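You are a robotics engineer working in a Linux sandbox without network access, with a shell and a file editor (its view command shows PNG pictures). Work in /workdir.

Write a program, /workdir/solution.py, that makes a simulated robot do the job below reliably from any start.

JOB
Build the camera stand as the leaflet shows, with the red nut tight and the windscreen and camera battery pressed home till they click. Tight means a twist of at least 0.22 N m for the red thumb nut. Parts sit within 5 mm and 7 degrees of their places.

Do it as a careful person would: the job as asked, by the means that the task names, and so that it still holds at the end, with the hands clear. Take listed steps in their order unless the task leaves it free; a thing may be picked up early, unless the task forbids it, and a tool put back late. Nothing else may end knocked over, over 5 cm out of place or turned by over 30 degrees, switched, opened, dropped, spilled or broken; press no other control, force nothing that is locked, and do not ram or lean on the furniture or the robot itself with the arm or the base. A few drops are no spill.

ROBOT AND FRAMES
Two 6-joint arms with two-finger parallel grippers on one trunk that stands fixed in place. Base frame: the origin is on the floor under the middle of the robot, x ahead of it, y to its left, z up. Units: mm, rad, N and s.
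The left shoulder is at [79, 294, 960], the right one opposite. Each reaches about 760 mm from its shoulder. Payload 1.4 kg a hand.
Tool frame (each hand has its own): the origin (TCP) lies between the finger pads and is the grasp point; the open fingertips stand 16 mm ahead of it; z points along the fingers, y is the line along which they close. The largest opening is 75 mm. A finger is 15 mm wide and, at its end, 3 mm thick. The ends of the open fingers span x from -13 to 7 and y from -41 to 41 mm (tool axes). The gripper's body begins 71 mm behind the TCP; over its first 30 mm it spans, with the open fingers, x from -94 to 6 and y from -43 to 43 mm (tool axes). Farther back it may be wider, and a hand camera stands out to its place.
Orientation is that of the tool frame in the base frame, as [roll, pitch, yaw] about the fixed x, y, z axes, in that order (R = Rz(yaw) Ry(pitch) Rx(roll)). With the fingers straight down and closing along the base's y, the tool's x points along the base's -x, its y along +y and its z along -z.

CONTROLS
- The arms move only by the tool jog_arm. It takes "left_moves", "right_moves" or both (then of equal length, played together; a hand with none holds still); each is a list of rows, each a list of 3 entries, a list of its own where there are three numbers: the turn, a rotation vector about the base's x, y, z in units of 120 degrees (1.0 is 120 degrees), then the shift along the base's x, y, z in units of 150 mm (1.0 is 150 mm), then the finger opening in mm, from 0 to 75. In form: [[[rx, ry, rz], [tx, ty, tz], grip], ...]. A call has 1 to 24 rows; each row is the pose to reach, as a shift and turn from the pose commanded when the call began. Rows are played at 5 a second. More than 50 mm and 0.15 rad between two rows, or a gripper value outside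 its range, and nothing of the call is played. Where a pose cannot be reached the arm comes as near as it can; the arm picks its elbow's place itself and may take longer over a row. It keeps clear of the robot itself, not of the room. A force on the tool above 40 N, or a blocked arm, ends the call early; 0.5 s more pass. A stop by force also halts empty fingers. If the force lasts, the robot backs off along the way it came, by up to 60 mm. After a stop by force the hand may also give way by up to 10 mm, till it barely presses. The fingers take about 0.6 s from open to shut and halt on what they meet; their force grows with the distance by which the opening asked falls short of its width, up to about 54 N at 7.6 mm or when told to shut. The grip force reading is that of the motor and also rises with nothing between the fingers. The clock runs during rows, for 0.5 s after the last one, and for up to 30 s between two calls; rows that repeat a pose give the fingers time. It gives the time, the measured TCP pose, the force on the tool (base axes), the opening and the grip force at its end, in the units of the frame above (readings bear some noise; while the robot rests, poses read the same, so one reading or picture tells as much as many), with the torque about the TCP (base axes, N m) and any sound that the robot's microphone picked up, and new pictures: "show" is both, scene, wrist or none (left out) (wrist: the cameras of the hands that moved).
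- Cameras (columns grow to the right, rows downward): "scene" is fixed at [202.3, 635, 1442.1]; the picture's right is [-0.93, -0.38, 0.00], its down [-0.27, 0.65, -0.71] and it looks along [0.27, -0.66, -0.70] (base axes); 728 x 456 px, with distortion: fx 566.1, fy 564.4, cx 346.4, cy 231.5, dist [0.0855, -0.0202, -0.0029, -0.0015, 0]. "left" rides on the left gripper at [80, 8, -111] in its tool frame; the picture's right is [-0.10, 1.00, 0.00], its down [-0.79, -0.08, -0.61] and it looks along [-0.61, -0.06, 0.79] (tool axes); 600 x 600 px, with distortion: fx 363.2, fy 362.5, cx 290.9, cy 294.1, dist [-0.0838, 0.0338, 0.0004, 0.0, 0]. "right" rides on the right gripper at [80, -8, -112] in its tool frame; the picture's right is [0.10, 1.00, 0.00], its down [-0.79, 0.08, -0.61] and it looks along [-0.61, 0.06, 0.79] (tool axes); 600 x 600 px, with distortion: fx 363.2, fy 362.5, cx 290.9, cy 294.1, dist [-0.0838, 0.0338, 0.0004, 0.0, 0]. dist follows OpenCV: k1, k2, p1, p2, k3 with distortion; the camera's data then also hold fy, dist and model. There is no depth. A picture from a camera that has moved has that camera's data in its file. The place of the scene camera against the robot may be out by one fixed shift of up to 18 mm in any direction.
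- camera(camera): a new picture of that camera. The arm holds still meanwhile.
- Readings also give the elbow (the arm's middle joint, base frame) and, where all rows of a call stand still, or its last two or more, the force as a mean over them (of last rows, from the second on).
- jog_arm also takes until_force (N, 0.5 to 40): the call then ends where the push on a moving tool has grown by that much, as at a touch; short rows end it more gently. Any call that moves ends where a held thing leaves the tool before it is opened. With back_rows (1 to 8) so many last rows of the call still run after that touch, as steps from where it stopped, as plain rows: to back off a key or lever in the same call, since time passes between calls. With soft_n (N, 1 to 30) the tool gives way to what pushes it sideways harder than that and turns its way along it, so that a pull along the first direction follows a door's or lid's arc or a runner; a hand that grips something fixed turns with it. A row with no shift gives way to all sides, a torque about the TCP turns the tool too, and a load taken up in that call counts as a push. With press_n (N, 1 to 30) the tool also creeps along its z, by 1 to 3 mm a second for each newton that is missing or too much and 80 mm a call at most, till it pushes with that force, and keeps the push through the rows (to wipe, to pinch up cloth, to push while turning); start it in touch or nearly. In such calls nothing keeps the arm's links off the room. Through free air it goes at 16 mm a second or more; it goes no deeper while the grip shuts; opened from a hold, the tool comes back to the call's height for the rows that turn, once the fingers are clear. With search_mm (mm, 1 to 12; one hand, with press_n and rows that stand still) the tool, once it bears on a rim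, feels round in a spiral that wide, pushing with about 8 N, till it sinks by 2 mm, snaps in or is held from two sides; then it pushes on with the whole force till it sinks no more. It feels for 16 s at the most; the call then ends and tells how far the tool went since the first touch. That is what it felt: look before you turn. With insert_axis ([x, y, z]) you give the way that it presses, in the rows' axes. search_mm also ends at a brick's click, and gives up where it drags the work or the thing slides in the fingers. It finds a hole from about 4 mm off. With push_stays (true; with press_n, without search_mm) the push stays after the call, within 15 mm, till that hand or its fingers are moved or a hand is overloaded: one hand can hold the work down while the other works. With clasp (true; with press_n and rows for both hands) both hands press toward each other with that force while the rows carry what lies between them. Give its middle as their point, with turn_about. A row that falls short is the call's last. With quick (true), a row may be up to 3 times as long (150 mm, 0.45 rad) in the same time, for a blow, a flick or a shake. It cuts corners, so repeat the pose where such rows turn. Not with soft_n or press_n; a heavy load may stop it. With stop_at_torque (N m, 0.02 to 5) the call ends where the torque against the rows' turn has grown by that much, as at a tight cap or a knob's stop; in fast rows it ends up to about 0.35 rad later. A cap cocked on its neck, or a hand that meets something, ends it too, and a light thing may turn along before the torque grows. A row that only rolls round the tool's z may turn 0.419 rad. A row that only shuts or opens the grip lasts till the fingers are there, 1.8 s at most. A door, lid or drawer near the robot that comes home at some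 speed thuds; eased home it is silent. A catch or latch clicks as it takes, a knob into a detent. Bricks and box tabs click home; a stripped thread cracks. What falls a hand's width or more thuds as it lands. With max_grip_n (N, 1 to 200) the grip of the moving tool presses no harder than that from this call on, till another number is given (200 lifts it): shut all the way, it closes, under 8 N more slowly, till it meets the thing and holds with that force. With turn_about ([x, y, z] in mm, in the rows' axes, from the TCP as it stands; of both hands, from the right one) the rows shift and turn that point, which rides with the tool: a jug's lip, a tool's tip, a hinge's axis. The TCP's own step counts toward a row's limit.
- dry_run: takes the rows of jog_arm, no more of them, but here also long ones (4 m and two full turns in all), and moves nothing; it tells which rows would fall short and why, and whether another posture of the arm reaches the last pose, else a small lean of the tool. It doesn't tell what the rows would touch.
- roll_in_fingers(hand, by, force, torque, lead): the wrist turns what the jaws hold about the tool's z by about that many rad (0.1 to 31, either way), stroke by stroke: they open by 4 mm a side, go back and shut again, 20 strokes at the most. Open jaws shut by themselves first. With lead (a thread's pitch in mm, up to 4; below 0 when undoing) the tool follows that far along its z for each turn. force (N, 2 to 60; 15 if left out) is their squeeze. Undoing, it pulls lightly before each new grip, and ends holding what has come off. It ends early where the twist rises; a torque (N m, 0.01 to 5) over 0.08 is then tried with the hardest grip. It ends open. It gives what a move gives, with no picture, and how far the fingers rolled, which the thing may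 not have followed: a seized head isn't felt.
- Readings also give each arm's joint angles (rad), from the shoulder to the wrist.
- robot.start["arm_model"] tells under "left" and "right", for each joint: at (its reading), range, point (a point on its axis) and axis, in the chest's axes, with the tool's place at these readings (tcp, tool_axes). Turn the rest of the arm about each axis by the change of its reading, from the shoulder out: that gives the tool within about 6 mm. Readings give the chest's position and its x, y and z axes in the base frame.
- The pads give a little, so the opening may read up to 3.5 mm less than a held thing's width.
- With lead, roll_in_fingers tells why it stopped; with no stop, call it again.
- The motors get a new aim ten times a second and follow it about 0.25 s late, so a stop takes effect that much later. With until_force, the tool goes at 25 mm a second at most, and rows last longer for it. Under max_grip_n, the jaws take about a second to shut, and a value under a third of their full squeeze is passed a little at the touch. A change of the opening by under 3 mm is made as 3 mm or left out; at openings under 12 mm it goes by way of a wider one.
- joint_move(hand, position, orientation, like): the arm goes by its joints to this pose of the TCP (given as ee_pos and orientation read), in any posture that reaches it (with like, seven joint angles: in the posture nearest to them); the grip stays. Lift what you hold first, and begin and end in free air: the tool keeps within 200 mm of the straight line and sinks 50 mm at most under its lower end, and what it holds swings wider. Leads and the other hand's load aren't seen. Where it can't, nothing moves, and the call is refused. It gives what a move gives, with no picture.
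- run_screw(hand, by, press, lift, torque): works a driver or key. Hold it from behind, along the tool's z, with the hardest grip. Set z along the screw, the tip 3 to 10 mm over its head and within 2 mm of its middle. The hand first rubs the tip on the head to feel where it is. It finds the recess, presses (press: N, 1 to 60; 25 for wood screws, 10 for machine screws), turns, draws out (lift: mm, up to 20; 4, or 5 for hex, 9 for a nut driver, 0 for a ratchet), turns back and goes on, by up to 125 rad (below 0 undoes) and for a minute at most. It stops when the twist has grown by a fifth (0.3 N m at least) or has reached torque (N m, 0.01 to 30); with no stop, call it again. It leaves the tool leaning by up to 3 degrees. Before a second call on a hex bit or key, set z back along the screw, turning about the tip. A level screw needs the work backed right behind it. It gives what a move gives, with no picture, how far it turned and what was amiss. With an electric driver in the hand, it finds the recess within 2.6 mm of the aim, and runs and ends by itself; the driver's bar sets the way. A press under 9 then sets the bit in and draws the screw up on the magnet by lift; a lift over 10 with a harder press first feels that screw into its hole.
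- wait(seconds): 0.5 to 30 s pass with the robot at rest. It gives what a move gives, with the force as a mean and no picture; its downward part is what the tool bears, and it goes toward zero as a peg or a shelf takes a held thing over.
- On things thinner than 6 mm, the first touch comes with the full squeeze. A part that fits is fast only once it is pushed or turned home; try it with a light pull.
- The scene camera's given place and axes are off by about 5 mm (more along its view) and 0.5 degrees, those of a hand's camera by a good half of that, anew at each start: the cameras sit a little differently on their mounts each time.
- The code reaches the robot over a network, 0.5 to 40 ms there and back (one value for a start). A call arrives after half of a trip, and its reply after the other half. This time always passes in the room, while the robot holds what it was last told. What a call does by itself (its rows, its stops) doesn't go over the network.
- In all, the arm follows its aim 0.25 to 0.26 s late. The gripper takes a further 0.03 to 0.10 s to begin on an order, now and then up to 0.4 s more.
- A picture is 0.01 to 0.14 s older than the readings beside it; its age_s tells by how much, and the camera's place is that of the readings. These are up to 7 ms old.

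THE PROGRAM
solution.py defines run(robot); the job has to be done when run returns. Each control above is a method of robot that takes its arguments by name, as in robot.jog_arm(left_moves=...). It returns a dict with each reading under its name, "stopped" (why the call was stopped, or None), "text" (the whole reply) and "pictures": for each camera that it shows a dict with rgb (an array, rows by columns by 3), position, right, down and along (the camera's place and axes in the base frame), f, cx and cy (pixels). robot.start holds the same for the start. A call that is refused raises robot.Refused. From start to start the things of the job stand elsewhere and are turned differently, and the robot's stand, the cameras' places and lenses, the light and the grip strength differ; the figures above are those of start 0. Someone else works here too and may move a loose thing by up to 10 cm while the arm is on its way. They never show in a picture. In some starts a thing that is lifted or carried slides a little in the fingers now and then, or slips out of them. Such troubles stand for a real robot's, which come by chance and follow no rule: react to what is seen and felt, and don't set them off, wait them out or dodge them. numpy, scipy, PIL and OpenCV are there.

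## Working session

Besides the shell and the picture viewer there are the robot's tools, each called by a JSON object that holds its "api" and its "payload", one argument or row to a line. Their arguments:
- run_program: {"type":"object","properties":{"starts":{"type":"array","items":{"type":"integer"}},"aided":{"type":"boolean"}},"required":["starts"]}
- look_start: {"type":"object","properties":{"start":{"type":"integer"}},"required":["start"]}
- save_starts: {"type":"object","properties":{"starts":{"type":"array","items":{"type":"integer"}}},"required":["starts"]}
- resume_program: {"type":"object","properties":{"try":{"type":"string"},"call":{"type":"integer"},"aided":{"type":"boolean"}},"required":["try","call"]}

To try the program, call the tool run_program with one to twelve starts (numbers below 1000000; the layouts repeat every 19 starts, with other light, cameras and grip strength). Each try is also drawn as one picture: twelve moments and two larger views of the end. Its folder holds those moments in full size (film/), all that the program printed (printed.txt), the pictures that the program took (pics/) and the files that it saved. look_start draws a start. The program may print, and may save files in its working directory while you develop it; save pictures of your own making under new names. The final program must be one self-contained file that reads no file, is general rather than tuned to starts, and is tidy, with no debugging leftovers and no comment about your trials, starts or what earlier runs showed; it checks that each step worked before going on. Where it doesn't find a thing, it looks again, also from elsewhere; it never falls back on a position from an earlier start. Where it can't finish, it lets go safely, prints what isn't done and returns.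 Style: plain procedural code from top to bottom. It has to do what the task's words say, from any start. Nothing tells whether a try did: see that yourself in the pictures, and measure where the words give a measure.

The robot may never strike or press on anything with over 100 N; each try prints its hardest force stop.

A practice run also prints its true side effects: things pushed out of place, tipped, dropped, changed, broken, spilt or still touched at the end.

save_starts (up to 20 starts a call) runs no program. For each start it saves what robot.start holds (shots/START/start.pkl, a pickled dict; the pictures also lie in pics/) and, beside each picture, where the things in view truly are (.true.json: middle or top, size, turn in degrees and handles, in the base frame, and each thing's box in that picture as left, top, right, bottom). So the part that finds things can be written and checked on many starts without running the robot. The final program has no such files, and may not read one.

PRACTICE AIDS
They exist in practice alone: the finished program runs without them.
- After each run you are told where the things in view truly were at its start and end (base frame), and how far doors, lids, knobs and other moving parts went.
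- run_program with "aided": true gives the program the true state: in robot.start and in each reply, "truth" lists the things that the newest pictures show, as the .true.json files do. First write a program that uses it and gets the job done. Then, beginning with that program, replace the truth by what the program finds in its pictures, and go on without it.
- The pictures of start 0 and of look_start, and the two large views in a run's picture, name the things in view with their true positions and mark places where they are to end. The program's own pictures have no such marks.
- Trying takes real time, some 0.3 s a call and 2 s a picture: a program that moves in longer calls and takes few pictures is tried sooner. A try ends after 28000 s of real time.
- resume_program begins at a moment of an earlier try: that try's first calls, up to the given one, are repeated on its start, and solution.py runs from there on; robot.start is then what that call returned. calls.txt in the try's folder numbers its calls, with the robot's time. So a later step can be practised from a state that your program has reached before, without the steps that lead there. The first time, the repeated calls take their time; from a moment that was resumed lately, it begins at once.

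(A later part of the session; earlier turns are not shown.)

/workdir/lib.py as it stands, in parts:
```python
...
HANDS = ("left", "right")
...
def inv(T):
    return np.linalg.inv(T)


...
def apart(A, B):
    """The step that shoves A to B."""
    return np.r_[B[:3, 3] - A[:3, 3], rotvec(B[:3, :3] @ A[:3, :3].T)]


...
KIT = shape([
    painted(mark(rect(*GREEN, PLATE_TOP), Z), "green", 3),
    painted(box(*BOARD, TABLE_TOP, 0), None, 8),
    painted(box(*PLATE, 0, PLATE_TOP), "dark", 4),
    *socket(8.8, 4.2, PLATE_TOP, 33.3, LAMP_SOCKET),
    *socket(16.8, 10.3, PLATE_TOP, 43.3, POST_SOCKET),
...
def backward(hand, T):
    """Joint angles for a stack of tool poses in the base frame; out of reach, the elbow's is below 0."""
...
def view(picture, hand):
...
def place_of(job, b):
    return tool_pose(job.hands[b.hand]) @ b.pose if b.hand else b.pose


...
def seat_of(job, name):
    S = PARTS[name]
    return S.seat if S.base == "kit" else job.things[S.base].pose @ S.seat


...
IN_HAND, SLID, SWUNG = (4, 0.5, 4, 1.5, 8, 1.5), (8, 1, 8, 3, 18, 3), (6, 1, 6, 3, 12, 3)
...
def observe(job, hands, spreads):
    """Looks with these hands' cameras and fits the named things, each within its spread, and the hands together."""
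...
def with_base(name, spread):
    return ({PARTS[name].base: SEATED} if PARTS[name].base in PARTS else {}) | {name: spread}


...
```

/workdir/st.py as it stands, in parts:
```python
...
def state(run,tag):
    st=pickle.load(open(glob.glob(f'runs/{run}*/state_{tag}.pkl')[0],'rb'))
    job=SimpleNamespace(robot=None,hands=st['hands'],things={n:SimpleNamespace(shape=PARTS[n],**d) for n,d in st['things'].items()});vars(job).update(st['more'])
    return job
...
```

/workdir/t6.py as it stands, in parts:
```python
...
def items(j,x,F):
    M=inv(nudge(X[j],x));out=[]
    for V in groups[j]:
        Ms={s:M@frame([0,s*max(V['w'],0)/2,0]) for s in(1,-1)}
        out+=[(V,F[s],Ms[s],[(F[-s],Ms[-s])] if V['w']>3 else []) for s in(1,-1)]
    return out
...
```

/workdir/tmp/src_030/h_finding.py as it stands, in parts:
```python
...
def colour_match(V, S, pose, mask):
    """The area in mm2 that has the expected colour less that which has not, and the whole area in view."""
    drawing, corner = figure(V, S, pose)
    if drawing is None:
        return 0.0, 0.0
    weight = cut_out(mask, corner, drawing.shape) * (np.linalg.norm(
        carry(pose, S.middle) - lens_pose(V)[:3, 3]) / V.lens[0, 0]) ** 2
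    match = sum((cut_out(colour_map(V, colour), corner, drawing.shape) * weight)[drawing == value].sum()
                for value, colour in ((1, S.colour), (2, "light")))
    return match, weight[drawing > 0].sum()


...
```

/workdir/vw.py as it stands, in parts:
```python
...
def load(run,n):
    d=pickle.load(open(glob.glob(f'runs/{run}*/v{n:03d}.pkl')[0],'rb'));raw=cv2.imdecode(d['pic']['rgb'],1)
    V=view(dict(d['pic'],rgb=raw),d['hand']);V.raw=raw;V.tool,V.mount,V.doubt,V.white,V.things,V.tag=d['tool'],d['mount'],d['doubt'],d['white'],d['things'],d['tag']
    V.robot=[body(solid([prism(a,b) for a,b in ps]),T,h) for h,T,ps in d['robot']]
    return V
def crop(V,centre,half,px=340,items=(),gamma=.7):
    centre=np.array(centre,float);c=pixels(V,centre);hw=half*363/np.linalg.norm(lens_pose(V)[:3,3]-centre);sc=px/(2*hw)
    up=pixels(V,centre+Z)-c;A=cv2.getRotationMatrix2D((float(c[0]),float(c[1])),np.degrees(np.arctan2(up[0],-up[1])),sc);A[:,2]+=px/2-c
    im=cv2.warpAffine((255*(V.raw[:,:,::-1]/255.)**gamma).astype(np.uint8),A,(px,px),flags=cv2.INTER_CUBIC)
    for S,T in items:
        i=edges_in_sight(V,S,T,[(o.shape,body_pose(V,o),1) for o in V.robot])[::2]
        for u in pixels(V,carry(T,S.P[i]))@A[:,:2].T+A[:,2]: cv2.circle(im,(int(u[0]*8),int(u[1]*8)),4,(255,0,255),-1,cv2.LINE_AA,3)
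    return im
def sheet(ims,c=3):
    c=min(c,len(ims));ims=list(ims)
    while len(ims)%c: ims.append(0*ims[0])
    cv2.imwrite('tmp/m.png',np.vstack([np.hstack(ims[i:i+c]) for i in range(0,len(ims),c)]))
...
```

```bash
cd /workdir && sed -n '/STATE lamp/,$p' runs/063_start274/log.txt | cut -c1-230; cut -c1-200 runs/063_start274/calls.txt | sed -n '20,66p' | tr '\n' ';'; cat runs/062_start274/pics/080_right.json
```

```text
[23 107s] STATE lamp 23
[23 107s] make_sure lamp [997, 406] [] calls 0 changed False
[23 107s] take lamp left w8.0 slant[0. 0. 0.]0 p[ 186.9 -103.1   33. ] tilt64 az-34 grasp [11.   0.  28.4] [-0.9  0.  -0.5]
[25 121s] o010 l kit0.56 (1.3 0.9 -0.0|0.1 -0.1 0.1) lamp 0.95/325 (-0.0 0.0 0.0|-0.0 -0.0 -0.0)
[30 127s] o011 l kit0.92 (-0.1 1.0 -1.4|0.1 0.1 0.1) lamp 0.87/268 (0.0 -0.0 -0.0|-0.1 0.0 0.0)
[30 127s] hand_over p[-103.6   -0.3   95.2] tilt59 az-99
[33 139s] o012 l kit0.89 (-0.1 -0.1 -1.6|0.0 -0.2 -0.0) lamp 0.88/268 (-0.0 -0.0 0.0|0.1 -0.0 -0.0)
[33 139s] take lamp right w39.5 slant[0. 0. 0.]0 p[-118.3  -10.9  147.6] tilt89 az78 grasp [  0.4 -19.7  84. ] [1.  0.3 0. ]
[36 150s] o013 r kit0.79 (-0.7 -1.9 -0.5|-0.3 0.2 -0.0) lamp 0.90/483 (0.1 0.3 0.1|0.7 -0.3 -0.0)
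[44 162s] o014 r kit0.75 (-0.8 -0.2 -0.3|-0.1 0.1 0.2) lamp 0.78/492 (0.1 0.1 -0.1|-0.1 0.4 -0.1)
[44 162s] put_in lamp p[63.1 56.1 90.5] tilt91 az15
[48 170s] o016 r kit0.84 (1.6 2.3 1.2|-0.1 -0.3 0.4) l kit0.86 (-0.4 0.4 -0.3|-0.4 0.2 0.2) lamp 0.89/997 (-0.1 0.0 0.1|0.1 -0.1 0.1)
[48 170s] misfit 31.3 (0.0 -1.5 -12.0|1.2 -0.9 -0.6) F [-3.7 -4.6  2.8]
[49 172s] home_in 1 (0.2 0.4 -1.2|0.2 -0.4 -0.1)
[51 172s] o018 r kit0.83 (0.0 0.3 -0.3|0.0 -0.1 0.1) l kit0.85 (-0.0 0.4 -0.1|-0.0 -0.0 0.0) lamp 0.88/1053 (-0.0 0.0 0.0|0.0 -0.0 0.0)
[51 172s] misfit 31.3 (0.1 0.2 -1.0|0.2 -0.3 -0.2) F [-4.1 -4.2  3.2]
[54 178s]   lean 2 tip [65.7 76.3 26.3] F [-18.2 -17.6  10.5]
[55 180s]   lean 2 tip [63.  77.2 20.7] F [ 7.5  9.1 -4.9]
[56 182s]   lean 2 tip [62.8 77.2 16.8] F [-4.3 -5.   4.5]
[57 183s]   lean 2 tip [62.5 76.9 13.7] F [3.4 3.8 1.4]
[58 184s]   lean 2 tip [62.5 76.8 10.1] F [-2.1 -2.4  4.8]
[60 187s] sink 9 reached 0.5 (0.5 -0.0 1.5|0.9 -0.1 0.1) F [ 2.4  3.9 -1.7]
[62 187s] o020 r kit0.80 (-0.3 0.0 -1.0|-0.1 0.0 0.0) l kit0.83 (-0.2 -0.0 -0.4|-0.0 -0.1 0.0) lamp 0.87/969 (0.0 0.0 -0.0|0.0 0.0 -0.0)
[62 187s] misfit 0 (-0.4 0.1 -0.6|-0.2 0.3 -1.1) F [ 2.4  3.9 -1.7]
[62 187s] let_go F [ 2.4  3.9 -1.7] slack (-0.2 0.2 -1.2|-0.4 0.2 -0.0)
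[66 191s] o022 r kit0.90 (0.2 -0.9 -0.6|0.1 0.0 -0.1) l kit0.82 (-0.1 0.0 -0.3|-0.0 -0.0 0.0) lamp 0.95/1005 (0.0 -0.0 0.0|-0.0 -0.0 0.0)
[66 191s] make_sure lamp [724, 341] [] calls 0 changed False
[66 191s] DONE lamp offset 0.8 mm 0.8 deg
[66 191s] STATE end 66
[66 191s] END real 161 s
20 86.3 s jog_arm;21 86.3 s camera;22 107.2 s jog_arm;23 107.3 s camera;24 120.9 s jog_arm;25 120.9 s camera;26 122.4 s jog_arm;27 124.3 s jog_arm;28 125.5 s jog_arm;29 127.4 s jog_arm;30 127.4 s camera;31 134.9 s jog_arm;32 138.6 s jog_arm;33 138.7 s camera;34 145.1 s jog_arm;35 149.6 s jog_arm;36 149.6 s camera;37 151.1 s jog_arm;38 153.0 s jog_arm;39 154.0 s jog_arm;40 155.1 s jog_arm;41 156.2 s jog_arm;42 158.2 s jog_arm;43 161.9 s jog_arm;44 161.9 s camera;45 165.8 s jog_arm;46 169.7 s jog_arm;47 169.8 s camera;48 169.8 s camera;49 172.4 s jog_arm;50 172.4 s camera;51 172.5 s camera;52 174.9 s jog_arm;53 177.0 s jog_arm;54 178.3 s jog_arm;55 180.1 s jog_arm;56 181.6 s jog_arm;57 183.0 s jog_arm;58 184.3 s jog_arm;59 185.6 s jog_arm;60 187.0 s jog_arm;61 187.0 s camera;62 187.1 s camera;63 188.9 s jog_arm;64 190.8 s jog_arm;65 190.8 s camera;66 190.9 s camera;{"position": [427.5, 259.2, 857.1], "right": [-0.1014, 0.0562, 0.9932], "down": [-0.4088, -0.9125, 0.0099], "along": [0.907, -0.405, 0.1154], "f": 363.2, "cx": 290.9, "cy": 294.1, "fy": 362.5, "dist": [-0.0838, 0.0338, 0.0004, 0.0, 0], "model": "radial", "age_s": 0.028}
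```

```bash
cd /workdir && cat src/b_models.py
```

```text
# ---------------------------------------------------------------- the gripper

def finger(side):
    """A finger of the shut gripper: its tip, its middle and its root."""
    cuts = [rect(x0, x1, side * y0, side * y1, z) for z, x0, x1, y0, y1 in (
        (15.7, -6.3, 5.6, 0.2, 2.9), (-11.6, -29.1, 6.1, 0.6, 7.5), (-50.3, -48.6, 6.4, 4.4, 23.2))]
    return [prism(cuts[1], cuts[0]), prism(cuts[2], cuts[1]), box(-94, 7, side * 2, side * 28, -71, -52)]


def moved(pieces, T):
    return [prism(carry(T, p["low"]), carry(T, p["high"])) for p in pieces]


def limb(a, b, radius):
    z = unit(b - a)
    x = unit(np.cross(z, [0.3, 0.5, 0.8]))
    return moved([drum(radius, -radius / 2, np.linalg.norm(b - a) + radius / 2, sides=8)],
                 frame(a, np.c_[x, np.cross(z, x), z]))[0]


FINGERS = {side: finger(side) for side in (1, -1)}
PALM = [box(-94, 7, -48, 48, -104, -62), drum(42, -166, -104, (-44, 0), 10), box(0, 75, -14, 14, -140, -120),
        *moved([block(17, 24, -27, 3)], frame((80, 0, -111)) @ spin(Y, -37.7))]
FINGER_SKIN = {side: np.vstack([skin(f[:1], 5), skin(f[1:2], 10), skin(f[2:], 20)]) for side, f in FINGERS.items()}
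PALM_SKIN = skin(PALM, 22)
WIDEST = 75.0


@cache
def gripper(opening, bare=False):
    """The gripper; bare, it is as much of it as its own camera can see."""
    return solid(PALM[:1 if bare else None] + [
        p for side, f in FINGERS.items() for p in moved(f, frame(side * opening / 2 * Y))])


OUTERMOST = gripper(0).corners


def gripper_skin(opening):
    return np.vstack([PALM_SKIN] + [points + side * opening / 2 * Y for side, points in FINGER_SKIN.items()])


# ---------------------------------------------------------------- the kit and what stands round it

def painted(piece, colour, step=1.5):
    return dict(piece, colour=colour, step=step)


def socket(half, bore, z0, z1, at):
    return [painted(block(half, half, z0, z1, at), "dark"),
            mouth(square(bore + 2, bore + 2, z1, at), square(bore, bore, z1 - 2, at))]


PLATE_TOP, TABLE_TOP = 7.0, -5.0
LAMP_SOCKET, POST_SOCKET, MIC_SOCKET = (62.3, 76.1), (62.3, 0), (62.3, -76.2)
BOARD, PLATE, GREEN = (-160, 180, -310, 310), (-85, 85, -105, 105), (-78.2, 34.7, -92.4, 92.4)
KIT = shape([
    painted(mark(rect(*GREEN, PLATE_TOP), Z), "green", 3),
    painted(box(*BOARD, TABLE_TOP, 0), None, 8),
    painted(box(*PLATE, 0, PLATE_TOP), "dark", 4),
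    *socket(8.8, 4.2, PLATE_TOP, 33.3, LAMP_SOCKET),
    *socket(16.8, 10.3, PLATE_TOP, 43.3, POST_SOCKET),
    painted(drum(12.95, PLATE_TOP, 33.4, MIC_SOCKET), "dark"),
    mouth(ring(10.2, 20, 33.4, MIC_SOCKET), ring(8.1, 20, 31.3, MIC_SOCKET)),
    painted(block(17.8, 17.8, 0, 25.5, (105, 175)), "dark", 2.5),
    painted(block(11.9, 11.9, 0, 25.6, (105, -180)), "dark", 2.5),
    painted(drum(13.9, 0, 25, (120, -270)), "dark", 2.5),
    painted(block(7.9, 31.9, 0, 15.8, (30, -255)), "dark", 2.5),
    painted(block(19, 19, 0, 22.6, (-90, -165)), "dark", 2.5),
    painted(block(9.5, 16.5, 0, 10, (-90, -250)), "dark", 2.5)])
FIXTURES = [solid([p]) for p in KIT.pieces[3:] if "planes" in p]
LEAFLET = solid([prism(rect(193, 420, -260, 260, TABLE_TOP), rect(385, 420, -260, 260, 268))])
TRAY_AREA = (185, 400, 225, 530)
TRAY = solid([box(*TRAY_AREA, TABLE_TOP, 45)])


def within(area, points, grow=0.0):
    x, y = points[..., 0], points[..., 1]
    return (x > area[0] - grow) & (x < area[1] + grow) & (y > area[2] - grow) & (y < area[3] + grow)


def level_grid(area, step, height):
    return np.stack(np.meshgrid(np.arange(area[0], area[1], step), np.arange(area[2], area[3], step), float(height)),
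                    -1)[:, :, 0]


def ground(points, grow=0.0):
    """Height of the plate, the board or the table under the points."""
    return np.where(within(PLATE, points, grow), PLATE_TOP, np.where(within(BOARD, points, grow), 0, TABLE_TOP))


# ---------------------------------------------------------------- the parts, each as it stands in the stand

def lamp_pieces():
    head = [box(-4.7, 11, -30.8, 30.8, 64.5, 103.7), box(-12, -4.7, -30.8, 30.8, 64.5, 67)]
    for s in (1, -1):
        head += [box(-12, -4.7, s * 27.7, s * 30.8, 67, 104), box(-12, -8.8, s * 24, s * 27.7, 67, 104)]
    return [painted(p, "dark") for p in head] + [
        painted(block(4, 4, 0, 64.5), "silver"), painted(mark(upright(-4.7, 26.5, 68.7, 101), -X), "light")]


LIGHTS = np.array([(-4.7, y, z) for y in range(-20, 21) for z in range(72, 99)])


def arm_pieces():
    pieces = [box(-54, 16, -16, 16, 0, 14.6), block(26, 26, 0, 14.6, (-80, 0))]
    for a, b in ((1, 1), (1, -1), (-1, 1), (-1, -1)):
        pieces += [box(-80 + a * 20.7, -80 + a * 23.2, b * 13.5, b * 23.2, 14.6, 20.8),
                   box(-80 + a * 13.5, -80 + a * 20.7, b * 20.7, b * 23.2, 14.6, 20.8)]
    holes = [mark(outline, normal) for z, normal in ((14.6, Z), (0, -Z))
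             for outline in (square(6.1, 6.1, z), ring(13.4, 24, z, (-80, 0)))]
    return [painted(p, "blue") for p in pieces] + holes


def part(pieces, colour, turns, rests, grips, **more):
    """A part looks the same after each of its turns, and can lie with any of its rests' sides down.

    Its ways are the turns with which it would go into its seat, rightly or wrongly.
    A grip is a point between the fingertips, the axis along which they close, the width there and a cost.
    """
    S = shape(pieces)
    S.colour, S.turns, S.grips, S.skin = colour, turns, grips, skin(pieces, 4)
    S.rests = [lying(S, down) for down in rests]
    core = solid([p for p in pieces if p.get("colour") == colour])
    S.core, sides = core.middle, np.ptp(core.corners, axis=0)
    S.twins = [frame(S.core, R) @ frame(-S.core) for R in Rotation.create_group("O").as_matrix()
               if np.abs(np.abs(R @ sides) / sides - 1).max() < 0.15]
    vars(S).update(round=len(turns) > 8, firm=len(rests), holder=None, telltale=-X, squeeze=200, give=0, slack=0,
                   rim=more["depth"], push=8, clicks=False, hollow=False, ways=[], patch="light", play=(3.5, 5.5),
                   thin=sides.min() < 6)
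    vars(S).update(more)
    return S


def lying(S, down):
    """The pose of a part that lies with this side down and its middle over the origin."""
    down = unit(np.asarray(down, float))
    T = frame(R=Rotation.align_vectors([-Z], [down])[0].as_matrix())
    return frame(-carry(T, S.middle) * [1, 1, 0] - carry(T, S.corners)[:, 2].min() * Z) @ T


def about_z(count):
    return [spin(Z, 360 * k / count) for k in range(count)]


def either_way_up(height):
    return [np.eye(4), frame(height * Z) @ spin(X, 180)]


def flat_turns(height):
    return [T @ way for way in either_way_up(height) for T in about_z(2)]


PARTS = {
    "lamp": part(
        lamp_pieces(), "dark", about_z(1), (-X, X, Y, -Y, Z),
        [((0, 0, 84), Y, 62, 0), ((0, 0, 94), Y, 62, 0.3), ((-0.5, 23, 84), X, 23, 1), ((-0.5, -23, 84), X, 23, 1),
         ((3.1, 0, 92), X, 15.7, 0.6), ((3, 19, 84), Z, 39.5, 0.8), ((3, -19, 84), Z, 39.5, 0.8),
         ((0, 0, 45), Y, 8, 0.6), ((0, 0, 45), X, 8, 0.6), ((0, 0, 22), Y, 8, 1.2), ((0, 0, 22), X, 8, 1.2)],
        holder=(105, -180, 0, 26), base="kit", seat=frame((*LAMP_SOCKET, PLATE_TOP)), depth=26.3, ways=about_z(2)),
    "diffuser": part(
        [painted(block(1.5, 27.5, 0, 51), "white")], "white", flat_turns(51),
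        [X, Y, Z] + [X + slope * axis for slope in (0.4, 1, 3) for axis in (Y, Z)],
        [((0, y, z), X, 3, 0.3 + abs(y) / 60) for y in (-17, 0, 17) for z in (42, 9)]
        + [((0, 0, z), Y, 55, 0.5) for z in (44, 25.5, 7)] + [((0, y, 25.5), Z, 51, 0.7) for y in (-18, 0, 18)],
        holder=(30, -255, 0, 16), base="lamp", seat=frame((-8.2, 0, 67)), depth=37, slack=12, squeeze=20, firm=0,
        play=(4, 8)),
    "microphone": part(
        [painted(drum(8, 0, 88), "silver"), painted(band(8, 73, 88), "dark"),
         painted(prism(ring(8, 20, 88), ring(6, 20, 90)), "silver")], "silver", about_z(24), (X, -Z),
        [((0, 0, z), Y, 16, cost) for z, cost in ((58, 0), (74, 0.3), (35, 0.3), (14, 0.8))],
        holder=(120, -270, 0, 25), base="kit", seat=frame((*MIC_SOCKET, PLATE_TOP)), depth=26.4, patch="dark", firm=1),
    "windscreen": part(
        [painted(drum(15, 0, 38, sides=24), "orange")], "orange", about_z(24), (X, -Z, Z),
        [((0, 0, 22), Y, 30, 0), ((0, 0, 30), Y, 30, 0.5), ((0, 0, 9), Y, 30, 0.8), ((-5, 0, 19), Z, 38, 1.2)],
        base="microphone", seat=frame((0, 0, 65)), depth=23, slack=2, squeeze=8, give=6, telltale=Z, clicks=True,
        hollow=True),
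    "post": part(
        [painted(block(10, 10, 0, 160.3), "silver"), painted(block(6, 6, 160.3, 173), "silver"),
         painted(drum(2.85, 173, 188, sides=12), "silver")], "silver", about_z(4), (X, -Z),
        [((0, 0, z), Y, 20, cost) for z, cost in ((95, 0), (120, 0.2), (145, 0.5), (70, 0.2), (35, 0.8))],
        holder=(105, 175, 0, 26), base="kit", seat=frame((*POST_SOCKET, PLATE_TOP)), depth=36.3, firm=1),
    "arm": part(
        arm_pieces(), "blue", about_z(1), (-Z, Z, (-0.1, 1, 0), (-0.1, -1, 0)),
        [((x, 0, 9), Y, 32, cost) for x, cost in ((-15, 0), (-33, 0.2), (3, 0.3))]
        + [((-80, 0, 9), Y, 52, 1.2), ((-25, 0, 7.3), Z, 14.6, 1)],
        base="post", seat=frame((0, 0, 160.3)), depth=28, rim=12.7, play=(7.5, 8), ways=either_way_up(14.6)),
    "nut": part(
        [painted(drum(16.6, 8, 22), "red"), painted(drum(8.8, 0, 8, sides=16), "dark")],
        "red", about_z(24), (-Z, Z, X),
        [((0, 0, 15), X, 33, 0), ((0, 0, 13), Z, 22, 1)],
        base="post", seat=frame((0, 0, 174.8)), depth=13.2, slack=5.5, play=(8.5, 8), ways=either_way_up(30)),
    "camera": part(
        [painted(block(20, 20, 22, 58), "dark"), painted(drum(12, 0, 22), "dark"),
         mouth(square(7.4, 14.4, 58), square(5.9, 12.9, 56.5)),
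         painted(mark(upright(-20, 16.3, 30.5, 54.2), -X), "light")],
        "dark", about_z(1), (-Z, Z, X, -X, Y, -Y),
        [((0, 0, 40), Y, 40, 0), ((0, 0, 40), X, 40, 0.1), ((0, 0, 48), Y, 40, 0.4), ((0, 0, 48), X, 40, 0.5),
         ((0, 0, 10), Y, 24, 1), ((0, 0, 10), X, 24, 1)],
        holder=(-90, -165, 2, 23), base="arm", seat=frame((-80, 0, -7.2)), depth=22, ways=about_z(4)),
    "battery": part(
        [painted(block(5.5, 12.5, 0, 33), "yellow")], "yellow", flat_turns(33), (X, Y, Z),
        [((x, 0, z), Y, 25, (x / 4) ** 4 + (z > 25) * 0.3) for x in (-4, -2, 0, 2, 4) for z in (22, 27)]
        + [((4, 0, 16.5), Z, 33, 0.6), ((0, 0, 24), X, 11, 0.2)],
        holder=(-90, -250, 0, 10), base="camera", seat=frame((0, 0, 39)), depth=19, slack=2, push=28, clicks=True),
}
```

```bash
cd /workdir && cat r234.py; cat vw.py | head -50; cat src/e_hands.py
```

```text
from st import *
import vw,json
D='runs/057_start234/pics/'
def pic(n):
    f=glob.glob(D+'%03d_*.png'%n)[0];j=json.load(open(f[:-3]+'json'));j['rgb']=cv2.imread(f)[:,:,::-1].copy();return f.split('_')[-1][:-4],j
def nominal(h):
    j=json.load(open(D+f'000_{h}.json'));st=pickle.load(open('shots/6/start.pkl','rb')) if 0 else None
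    return j
def setup():
    job=state('058','end');job.things['diffuser']=state('058','diffuser').things['diffuser']
    held=[vw.load('058',n) for n in range(1,40) if glob.glob('runs/058*/v%03d.pkl'%n)]
    V=[V for V in held if V.things.get('diffuser',(None,))[0]=='left'][0]
    b=job.things['diffuser'];b.hand,b.pose='left',V.things['diffuser'][1];h=job.hands['left'];h.load,h.held_width,h.width='diffuser',55,54
    job.hands['right'].width=75
    M={}
    pl=[]
    f=open(glob.glob('runs/058*/plays.pkl')[0],'rb')
    while 1:
        try: pl.append(pickle.load(f))
        except EOFError: break
    for side in HANDS:
        V=[V for V in held if V.hand==side][-1];M[side]=inv(state('058','end').hands[side].read)@V.given
    return job,M
class R:
    def camera(s,camera): return dict(pictures={camera:s.p[camera]})
def put(job,M,*ns):
    job.robot=R();job.robot.p={}
    for n in ns:
        side,j=pic(n);job.robot.p[side]=j;h=job.hands[side];h.read=view(j,side).given@inv(M[side]);h.q=backward(side,h.read)[0]
def short(s): return "(%.1f %.1f %.1f|%.1f %.1f %.1f)" % (*s[:3], *np.degrees(s[3:6]))
if __name__=='__main__':
    job,M=setup();print(M['left'][:3,3],M['right'][:3,3]);ims=[]
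    hands=[job.hands['left'],job.hands['right']]
    for n in (100,105,110,116,122,126,136):
        put(job,M,n,n+1);b=job.things['diffuser'];before=b.pose
        views,bodies=observe(job,hands,with_base('diffuser',IN_HAND))
        pose=place_of(job,b);goal=raised(nearest_turn(b.shape,seat_of(job,'diffuser'),pose),42)
        print(n,[round(V.share,2) for V in views],[(k,round(o.share,2),o.seen) for k,o in bodies.items()],'in hand',short(apart(before,b.pose)),'step',short(apart(pose,goal)))
        V=views[1];V.raw=pic(n+1)[1]['rgb'];ims.append(vw.crop(V,pose[:3,3]+[0,0,15],42,400,[(b.shape,views[0].tool@b.pose),(PARTS['lamp'],job.things['lamp'].pose)]))
    vw.sheet(ims,4)
from lib import *
import pickle,glob,sys
np.set_printoptions(precision=2,suppress=True,linewidth=200)
def load(run,n):
    d=pickle.load(open(glob.glob(f'runs/{run}*/v{n:03d}.pkl')[0],'rb'));raw=cv2.imdecode(d['pic']['rgb'],1)
    V=view(dict(d['pic'],rgb=raw),d['hand']);V.raw=raw;V.tool,V.mount,V.doubt,V.white,V.things,V.tag=d['tool'],d['mount'],d['doubt'],d['white'],d['things'],d['tag']
    V.robot=[body(solid([prism(a,b) for a,b in ps]),T,h) for h,T,ps in d['robot']]
    return V
def crop(V,centre,half,px=340,items=(),gamma=.7):
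    centre=np.array(centre,float);c=pixels(V,centre);hw=half*363/np.linalg.norm(lens_pose(V)[:3,3]-centre);sc=px/(2*hw)
    up=pixels(V,centre+Z)-c;A=cv2.getRotationMatrix2D((float(c[0]),float(c[1])),np.degrees(np.arctan2(up[0],-up[1])),sc);A[:,2]+=px/2-c
    im=cv2.warpAffine((255*(V.raw[:,:,::-1]/255.)**gamma).astype(np.uint8),A,(px,px),flags=cv2.INTER_CUBIC)
    for S,T in items:
        i=edges_in_sight(V,S,T,[(o.shape,body_pose(V,o),1) for o in V.robot])[::2]
        for u in pixels(V,carry(T,S.P[i]))@A[:,:2].T+A[:,2]: cv2.circle(im,(int(u[0]*8),int(u[1]*8)),4,(255,0,255),-1,cv2.LINE_AA,3)
    return im
def sheet(ims,c=3):
    c=min(c,len(ims));ims=list(ims)
    while len(ims)%c: ims.append(0*ims[0])
    cv2.imwrite('tmp/m.png',np.vstack([np.hstack(ims[i:i+c]) for i in range(0,len(ims),c)]))
if __name__=='__main__':
    sheet([cv2.resize(load(sys.argv[1],int(n)).raw[::-1,::-1,::-1],(400,400),interpolation=cv2.INTER_AREA) for n in sys.argv[2:]])


# ---------------------------------------------------------------- where the hands truly are

# An arm's errors: offsets of its joints, their sag, the kit's place against the arm, and the joints' play.
OFFSETS, SAG, STAND, PLAY = slice(0, 6), slice(6, 12), slice(12, 18), slice(18, 24)
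USUAL_ERRORS = np.r_[np.zeros(6), np.radians([0, 0.55, 0.15, 0.45, 0, 0]), np.zeros(12)]
ERROR_SIZES = np.r_[np.radians([1, 1.2, 1.2, 2.5, 2.5, 2.5]), np.radians([0.01, 0.3, 0.3, 0.4, 0.3, 0.1]),
                    12, 12, 7, np.radians([0.3, 0.3, 2]), np.radians([0.05, 0.08, 0.08, 0.15, 0.15, 0.15])]
BACKLASH = np.radians(0.09)
PICTURE_ERROR = np.diag(np.r_[0.25, 0.25, 0.25, np.radians([0.05, 0.05, 0.05])] ** 2)


def new_hand(name, reading):
    hand = SimpleNamespace(name=name, errors=USUAL_ERRORS, doubt=np.diag(ERROR_SIZES ** 2), kit=None, mount=None,
                           mount_share=-1, white=None, grip=WIDEST, load=None, held_width=0, leans=False, shunned=[])
    take_reading(hand, reading)
    hand.aim, hand.q_seen = hand.read, hand.q
    return hand


def take_reading(hand, reading):
    hand.read = frame(reading[hand.name + "_ee_pos"],
                      Rotation.from_euler("xyz", reading[hand.name + "_orientation"]).as_matrix())
    hand.q = backward(hand.name, hand.read)[0]
    hand.width = max(reading[hand.name + "_width"], 0)
    hand.force = np.array(reading.get(hand.name + "_mean force", reading[hand.name + "_wrist_force"]))
    hand.torque = np.array(reading[hand.name + "_wrist_torque"])


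def play_left(hand, q):
    """The share of the joints' play, as last seen, that still holds at these angles."""
    return np.exp(-np.abs(q - hand.q_seen) / 0.25)


def joint_errors(hand, q, errors):
    T, joints = forward(hand.name, q)
    lever = (T @ [-40, 0, -110, 1])[:, None, :3] - joints[:, [0, 0, 1, 2, 3, 3]]
    left = np.cross(Z, unit(joints[:, 0] - [60, 300 * SIDE[hand.name], 960]))
    axes = np.stack([0 * left, left, left, left, np.cross(left, unit(joints[:, 3] - joints[:, 2])), T[:, :3, 2]], 1)
    moments = (np.cross(Z, lever) * axes).sum(2) / [1, 400, 300, 150, 100, 10]
    return errors[..., OFFSETS] + errors[..., SAG] * moments + errors[..., PLAY] * play_left(hand, q)


def kit_pose(hand):
    """The kit frame in the base frame, as this arm finds it."""
    return nudge(hand.kit, hand.errors[STAND])


def posture(hand):
    return hand.q + joint_errors(hand, hand.q, hand.errors)[0]


def tool_pose(hand):
    return inv(kit_pose(hand)) @ forward(hand.name, posture(hand))[0][0]


def postures_for(hand, poses):
    return backward(hand.name, kit_pose(hand) @ poses)


def readings_for(hand, q):
    """The poses that are read when the arm truly has these postures."""
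    first = q - joint_errors(hand, q, hand.errors)
    return forward(hand.name, q - joint_errors(hand, first, hand.errors))[0]


def expect(hand, V):
    """Gives a new view the pose that the arm's known errors lead one to expect, and its doubt."""
    keep = np.ones(24)
    keep[PLAY] = play_left(hand, hand.q)
    hand.errors, hand.q_seen = hand.errors * keep, hand.q
    hand.doubt = hand.doubt * np.outer(keep, keep) + np.diag((1 - keep ** 2) * ERROR_SIZES ** 2)
    trials = hand.errors + 1e-3 * np.diag(ERROR_SIZES)
    q = np.tile(hand.q, (24, 1))
    poses = forward(hand.name, q + joint_errors(hand, q, trials))[0]
    V.tool, V.mount = tool_pose(hand), hand.mount
    slopes = np.array([gap(V.tool, inv(nudge(hand.kit, e[STAND])) @ T) for e, T in zip(trials, poses)]).T
    slopes /= 1e-3 * ERROR_SIZES
    V.doubt = slopes @ hand.doubt @ slopes.T + np.outer(slopes[:, 0], slopes[:, 0]) * BACKLASH ** 2 + PICTURE_ERROR
    V.gain = hand.doubt @ slopes.T @ inv(V.doubt)


def learn(hand, V):
    """Takes what a fitted view shows into the arm's errors."""
    hand.errors = hand.errors + V.gain @ V.went
    hand.doubt = hand.doubt - V.gain @ (V.doubt - V.left) @ V.gain.T
    V.doubt = V.left


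def fit_mount(hand, V):
    """Finds where the camera sits on its hand from the outlines of the fingers, unless that is known better."""
    V = copy(V)
    V.tool, V.mount = inv(hand.read) @ V.given, np.eye(4)
    V.doubt = np.diag([3, 3, 5] + [0.004] * 3) ** 2
    fingers = [body(shape(f[:2]), frame(side * hand.width / 2 * Y)) for side, f in FINGERS.items()]
    for b in fingers:
        b.shape.sharp[:] = False
        b.shape.N1[b.shape.P[:, 2] < -45] = b.shape.N2[b.shape.P[:, 2] < -45] = 0
    for shift in sorted(product((0, -3, 3, -6, 6), (0, -3, 3, -6, 6), (0, -7, 7, -14, 14)), key=np.linalg.norm):
        trial = copy(V)
        settle([trial], fingers, (4, 3, 2, 2, 1.5, 1, 1, 0.7, 0.7), start=np.r_[shift, 0, 0, 0])
        share = np.mean([b.share for b in fingers])
        if share > hand.mount_share + 0.02:
            hand.mount, hand.mount_share = trial.tool, share
```

```bash
cd /workdir && cat src/f_motion.py
```

```text
# ---------------------------------------------------------------- free room

SHELF = solid([box(-200, 163, -600, 600, 600, 872), box(-200, 135, -420, 420, 600, 925)])
LINK_RADIUS = 48.0


def place_of(job, b):
    return tool_pose(job.hands[b.hand]) @ b.pose if b.hand else b.pose


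def arm_solids(hand, q=None, opening=None, bare=False):
    """The gripper and the links of an arm, each with its pose in the kit frame."""
    T, joints = forward(hand.name, posture(hand) if q is None else q)
    back = inv(kit_pose(hand))
    links = solid([limb(a, b, LINK_RADIUS - 6) for a, b in zip(joints[0], joints[0, 1:])])
    return [(gripper(hand.width if opening is None else opening, bare), back @ T[0]), (links, back)]


def obstacles(job, hand, skip=(), other_arm=True):
    found = [(S, np.eye(4)) for S in (*FIXTURES, LEAFLET, TRAY)] + [(SHELF, inv(kit_pose(hand)))]
    found += [(b.shape, place_of(job, b)) for name, b in job.things.items()
              if name not in skip and b.hand != hand.name]
    return found + (arm_solids(job.hands[OTHER[hand.name]]) if other_arm else [])


def room(points, solids, cap=30.0, floor=True):
    """For each set of points, their least distance from the solids; the ground counts as a little farther."""
    flat = points.reshape(-1, 3)
    least = np.minimum(flat[:, 2] - ground(flat, 3) + 2.5, cap) if floor else np.full(len(flat), cap)
    x, y, z = np.ascontiguousarray(flat.T)
    for S, pose in solids:
        corners = carry(pose, S.corners)
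        low, high = corners.min(0) - cap, corners.max(0) + cap
        near = np.flatnonzero((x > low[0]) & (x < high[0]) & (y > low[1]) & (y < high[1])
                              & (z > low[2]) & (z < high[2]))
        if len(near):
            least[near] = np.minimum(least[near], distance(S, carry(inv(pose), flat[near])))
    return least.reshape(points.shape[:-1]).min(-1)


def spread_over(poses, points):
    return points @ poses[:, :3, :3].transpose(0, 2, 1) + poses[:, None, :3, 3]


def clearance(hand, q, solids, opening, load=None):
    """How near the arm comes to the solids in each posture."""
    T, joints = forward(hand.name, q)
    back = inv(kit_pose(hand))
    links = np.concatenate([np.linspace(joints[:, k], joints[:, k + 1], n, axis=1)[:, skip:]
                            for k, n, skip in ((0, 6, 3), (1, 7, 1), (2, 3, 1), (3, 2, 1))], 1)
    fingers = np.vstack([points + side * opening / 2 * Y for side, points in FINGER_SKIN.items()])
    least = np.minimum(room(spread_over(back @ T, fingers), solids),
                       room(spread_over(back @ T, PALM_SKIN), solids, 34) - 4)
    if load is not None:
        least = np.minimum(least, room(spread_over(back @ T, load), solids))
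    return np.minimum(least, room(carry(back, links), solids, 30 + LINK_RADIUS) - LINK_RADIUS)


def load_skin(job, hand):
    b = job.things.get(hand.load)
    return None if b is None else carry(b.pose, b.shape.skin[::3])


# ---------------------------------------------------------------- moving

def absorb(job, reply):
    for hand in job.hands.values():
        take_reading(hand, reply)
    job.heard += reply["text"].lower()


def play(job, hand, poses, may_stop=False, **options):
    """Sends the tool through poses, given as they are read. Tells whether it was stopped on the way."""
    poses = [T for a, b in zip([hand.aim, *poses], poses) for T in steps_to(a, apart(a, b), 45, 0.14)]
    for k in range(0, len(poses), 24):
        steps = [apart(hand.aim, T) for T in poses[k:k + 24]]
        rows = [[(s[3:] / np.radians(120)).tolist(), (s[:3] / 150).tolist(), float(hand.grip)] for s in steps]
        reply = job.robot.jog_arm(**{hand.name + "_moves": rows}, **options)
        absorb(job, reply)
        aim, short = poses[k:k + 24][-1], "out of reach" in reply["text"]
        bumped, hand.leans = "leant on" in reply["text"] and not hand.leans, "leant on" in reply["text"]
        hand.aim = hand.read if reply["stopped"] or short and size(apart(hand.read, aim))[0] > 6 else aim
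        if hand.load and hand.grip == 0 and lost_load(hand, reply):
            name, hand.load = hand.load, None
            forget(job, name)
            raise Trouble(f"the {name} slipped out of the {hand.name} hand")
        if reply["stopped"]:
            if may_stop:
                return True
            raise Trouble(f"the {hand.name} arm was stopped: {reply['stopped']}")
        if bumped or short and size(apart(hand.read, aim))[0] > (6 if "other arm" in reply["text"] else 20):
            raise Trouble(f"the {hand.name} arm does not get through")
    return False


def forget(job, name):
    """Strikes a part from those whose places are known, and notes where to look for it first."""
    job.lost[name] = place_of(job, job.things.pop(name))


def lost_load(hand, reply):
    return hand.width < min(2, hand.held_width / 3) or "left the" in str(reply["stopped"])


def steps_to(start, step, length, angle=0.1):
    count = int(max(size(step)[0] / length, np.linalg.norm(step[3:]) / angle)) + 1
    return [shove(start, step * k / count) for k in range(1, count + 1)]


def reading_at(hand, pose):
    q = postures_for(hand, pose)
    if leeway(q)[0] < -0.06:
        raise Trouble(f"a pose is out of the {hand.name} arm's reach")
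    return readings_for(hand, q)[0]


def glide(job, hand, pose, length=12.0, hold=1, **options):
    """Moves the tool in a straight line by as much as it is away from the pose."""
    poses = steps_to(hand.aim, apart(hand.read, reading_at(hand, pose)), length)
    return play(job, hand, poses + poses[-1:] * hold, **options)


def withdraw(job, hand, pose, length):
    """Glides to a pose or, at the end of its reach, as far toward it as the arm goes."""
    if leeway(postures_for(hand, pose))[0] > -0.05:
        glide(job, hand, pose, length)
    else:
        shift = kit_pose(hand)[:3, :3] @ apart(tool_pose(hand), pose)[:3]
        play(job, hand, steps_to(hand.aim, np.r_[shift, 0, 0, 0], length))


def home_in(job, hand, pose, tip):
    """Brings a point that rides with the tool onto its place against the joints' friction, each time from above."""
    goal, lever = reading_at(hand, pose), frame(tip)
    for gain in (0.9, 0.6, 0.5):
        error = apart(hand.read @ lever, goal @ lever)
        if np.linalg.norm(error[:2]) < 0.7 and abs(error[2]) < 2 and size(error)[1] < 1:
            return
        aim = shove(hand.aim @ lever, gain * error) @ inv(lever)
        play(job, hand, steps_to(hand.aim, apart(hand.aim, raised(aim, 12)), 8)
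             + [raised(aim, height) for height in (12, 9, 6, 4, 2.5, 1.5, 0.7, 0)])


def twists(hand, q, tip):
    """For each posture, the joints' torques (N mm) that one newton downward at the tip calls for."""
    q = np.atleast_2d(q)[:, None] + 1e-4 * np.eye(7, 6, -1)
    heights = (forward(hand.name, q.reshape(-1, 6))[0][:, 2] @ np.r_[tip, 1]).reshape(-1, 7)
    return (heights[:, :1] - heights[:, 1:]) / 1e-4


def leaning(hand, pose, tip, force):
    """The command that makes the soft joints press straight down at the tip while the tool is read at this pose."""
    q = backward(hand.name, pose)
    return forward(hand.name, q + force * twists(hand, q, tip) / STIFFNESS)[0][0]


def set_grip(job, hand, opening, **options):
    hand.grip = opening
    play(job, hand, [hand.aim] * 2, **options)


def between(hand, postures):
    """Closely spaced postures along straight lines in the joints, and how far along each one is."""
    q = [postures[0][None]]
    for a, b in zip(postures, postures[1:]):
        q.append(np.linspace(a, b, int(np.abs((b - a) * [650, 600, 450, 260, 220, 130]).max() / 14) + 2)[1:])
    q = np.vstack(q)
    T = forward(hand.name, q)[0]
    shifts = np.linalg.norm(np.diff(T[:, :3, 3], axis=0), axis=1)
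    turns = np.linalg.norm(np.diff(T[:, :3, :3], axis=0), axis=(1, 2)) / np.sqrt(2)
    return q, np.r_[0, np.cumsum(np.maximum(shifts, 300 * turns) + 1e-6)]


def detours(hand, start, goal):
    """Lists of postures to pass through, the plainest first."""
    def lifted(q, height):
        up = backward(hand.name, raised(forward(hand.name, q)[0][0], height))
        return up[0] if leeway(up)[0] > 0.03 else q - [0, height / 450, 0, 0, 0, 0]

    yield []
    heights = (0, 40, 90, 160, 240)
    for a, b in sorted(((a, b) for a in heights for b in heights), key=sum)[1:]:
        yield [lifted(start, a), lifted(goal, b)]
    chance = np.random.default_rng(0)
    for _ in range(120):
        middle = (start + goal) / 2 + chance.normal(size=6) * [0.4, 0.3, 0.3, 0.4, 0.4, 0.4] - [0, 0.45, 0, 0, 0, 0]
        yield [lifted(start, chance.choice(heights[:3])), middle, lifted(goal, chance.choice(heights[:3]))]


def travel(job, hand, pose, opening=None):
    """Takes the hand to a pose along a way that keeps clear of all that is known, slowly where it is close."""
    start, goal = posture(hand), postures_for(hand, pose)[0]
    solids, load = obstacles(job, hand), load_skin(job, hand)
    opening = hand.grip if opening is None else opening
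    wide, best = max(hand.width, opening), None
    for through in detours(hand, start, goal):
        if through and leeway(np.array(through)).min() < min(0, leeway(start[None])[0] - 0.01):
            continue
        q, along = between(hand, [start, *through, goal])
        free = clearance(hand, q, solids, wide, load)
        needed = np.minimum(20, np.minimum(free[0] - 1 + 0.2 * along, free[-1] - 1 + 0.2 * (along[-1] - along)))
        spare = (free - needed).min()
        if (free > np.minimum(needed - 8, 7)).all() and (best is None or spare > best[0]):
            best = spare, q, along, free
        if spare >= 0:
            break
    if best is None:
        hand.shunned += [pose] * 2
        raise Trouble(f"no free way for the {hand.name} arm")
    _, q, along, free = best
    marks = [0.0]
    while marks[-1] < along[-1]:
        near, gone, to_go = free[np.abs(along - marks[-1]) < 40].min(), marks[-1], along[-1] - marks[-1]
        marks.append(gone + min(np.clip(1.3 * near, 10, 36), 12 + 0.6 * gone, 6 + 0.5 * to_go))
    poses = readings_for(hand, np.array([np.interp(marks[1:], along, angles) for angles in q.T]).T)
    slack = apart(hand.read, hand.aim)
    hand.grip = opening
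    play(job, hand, [shove(T, slack * max(0, 0.8 - 0.2 * k)) for k, T in enumerate([*poses, *[poses[-1]] * 2])])
    hand.aim = shove(hand.aim, 0.3 * apart(hand.aim, hand.read))


def park(job, hand):
    """Takes the hand up and out to its own side."""
    rest = inv(kit_pose(hand)) @ frame((290, 420 * SIDE[hand.name], 1010)) @ spin(Y, 180)
    if size(apart(tool_pose(hand), rest))[0] > 30:
        travel(job, hand, rest)
```

```bash
cd /workdir && cat st.py | head -20; cat > r274.py <<'E'
from st import *
import vw,json
D='runs/062_start274/pics/'
def pic(n):
    f=glob.glob(D+'%03d_*.png'%n)[0];j=json.load(open(f[:-3]+'json'));j['rgb']=cv2.imread(f)[:,:,::-1].copy();return f.split('_')[-1][:-4],j
def setup():
    job=state('063','end')
    held=[vw.load('063',n) for n in range(1,40) if glob.glob('runs/063*/v%03d.pkl'%n)]
    V=[V for V in held if V.things.get('lamp',(None,))[0]=='right'][-1]
    b=job.things['lamp'];b.hand,b.pose='right',V.things['lamp'][1];h=job.hands['right'];h.load,h.held_width,h.width='lamp',39.5,38.5
    job.hands['left'].width=75
    M={}
    for side in HANDS:
        V=[V for V in held if V.hand==side][-1];M[side]=inv(state('063','end').hands[side].read)@V.given
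    return job,M
class R:
    def camera(s,camera): return dict(pictures={camera:s.p[camera]})
def put(job,M,*ns):
    job.robot=R();job.robot.p={}
    for n in ns:
        side,j=pic(n);job.robot.p[side]=j;h=job.hands[side];h.read=view(j,side).given@inv(M[side]);h.q=backward(side,h.read)[0]
def short(s): return "(%.1f %.1f %.1f|%.1f %.1f %.1f)" % (*s[:3], *np.degrees(s[3:6]))
if __name__=='__main__':
    job,M=setup();ims=[]
    hands=[job.hands['right'],job.hands['left']]
    for n in (62,67,80,90,94,106):
        put(job,M,n,n+1);b=job.things['lamp'];before=b.pose;exp=place_of(job,b)
        views,bodies=observe(job,hands,with_base('lamp',IN_HAND))
        pose=place_of(job,b);goal=seat_of(job,'lamp')
        print(n,[round(V.share,2) for V in views],[(k,round(o.share,2),o.seen) for k,o in bodies.items()],'in hand',short(apart(before,b.pose)),'expected',short(apart(goal,exp)),'seen',short(apart(goal,pose)))
        for k in (0,1):
            V=views[k];V.raw=pic(n+k)[1]['rgb'];ims.append(vw.crop(V,goal[:3,3]+[0,0,28],18,280,[(b.shape,views[0].tool@b.pose),(KIT,np.eye(4))]))
    vw.sheet(ims[0::2]+ims[1::2],6)
E
python r274.py
```

```text
from lib import *
import lib,pickle,glob,sys,time
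np.set_printoptions(precision=2,suppress=True,linewidth=200)
def state(run,tag):
    st=pickle.load(open(glob.glob(f'runs/{run}*/state_{tag}.pkl')[0],'rb'))
    job=SimpleNamespace(robot=None,hands=st['hands'],things={n:SimpleNamespace(shape=PARTS[n],**d) for n,d in st['things'].items()});vars(job).update(st['more'])
    return job
def tilt_of(T): return "p%s tilt%.0f az%.0f" % (T[:3, 3].round(0), np.degrees(np.arccos(-T[2, 2])), np.degrees(np.arctan2(T[1, 2], T[0, 2])))
def why(job,hand,T,width,lift,by,skip):
    solids=obstacles(job,hand,skip,False)
    qs=[postures_for(hand,t[None]) for t in (T,backed(T,APPROACH),raised(T,lift))]
    return tilt_of(T),'q',qs[0][0],'margin',[round(leeway(q)[0],2) for q in qs],'free',[round(clearance(hand,q,solids,opened(width,by))[0],1) for q in qs]
62 [np.float64(0.84), np.float64(0.87)] [('lamp', np.float64(0.89), 1004)] in hand (0.8 0.2 1.0|-0.0 -1.4 0.6) expected (-0.7 -1.1 41.7|-1.8 0.8 1.7) seen (0.2 0.4 42.9|-1.2 0.9 0.4)
67 [np.float64(0.82), np.float64(0.86)] [('lamp', np.float64(0.89), 1058)] in hand (-0.1 0.0 0.2|-0.1 -0.1 -0.0) expected (0.3 -0.4 30.9|0.2 0.1 -0.4) seen (0.5 -0.2 31.0|0.2 0.0 -0.4)
80 [np.float64(0.75), np.float64(0.83)] [('lamp', np.float64(0.89), 1025)] in hand (0.0 -0.0 -0.5|0.2 0.3 -0.0) expected (2.9 1.6 24.5|2.2 -1.5 -1.7) seen (2.4 1.5 24.9|2.2 -1.4 -1.4)
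90 [np.float64(0.87), np.float64(0.87)] [('lamp', np.float64(0.86), 1070)] in hand (-0.2 0.0 0.5|-0.3 0.0 -0.1) expected (-0.7 0.4 47.9|0.0 0.4 -0.1) seen (-0.4 0.4 48.0|-0.1 0.1 -0.1)
94 [np.float64(0.8), np.float64(0.87)] [('lamp', np.float64(0.86), 1066)] in hand (0.1 -0.0 -0.1|0.0 0.1 0.1) expected (0.2 0.1 30.2|-0.0 0.2 0.2) seen (-0.1 0.2 30.0|0.0 0.3 0.3)
106 [np.float64(0.84), np.float64(0.86)] [('lamp', np.float64(0.89), 1028)] in hand (0.1 -0.0 -0.2|0.1 0.2 0.0) expected (3.0 0.4 23.7|2.1 -0.9 -0.7) seen (1.5 1.2 24.5|2.3 -0.9 -0.6)
```

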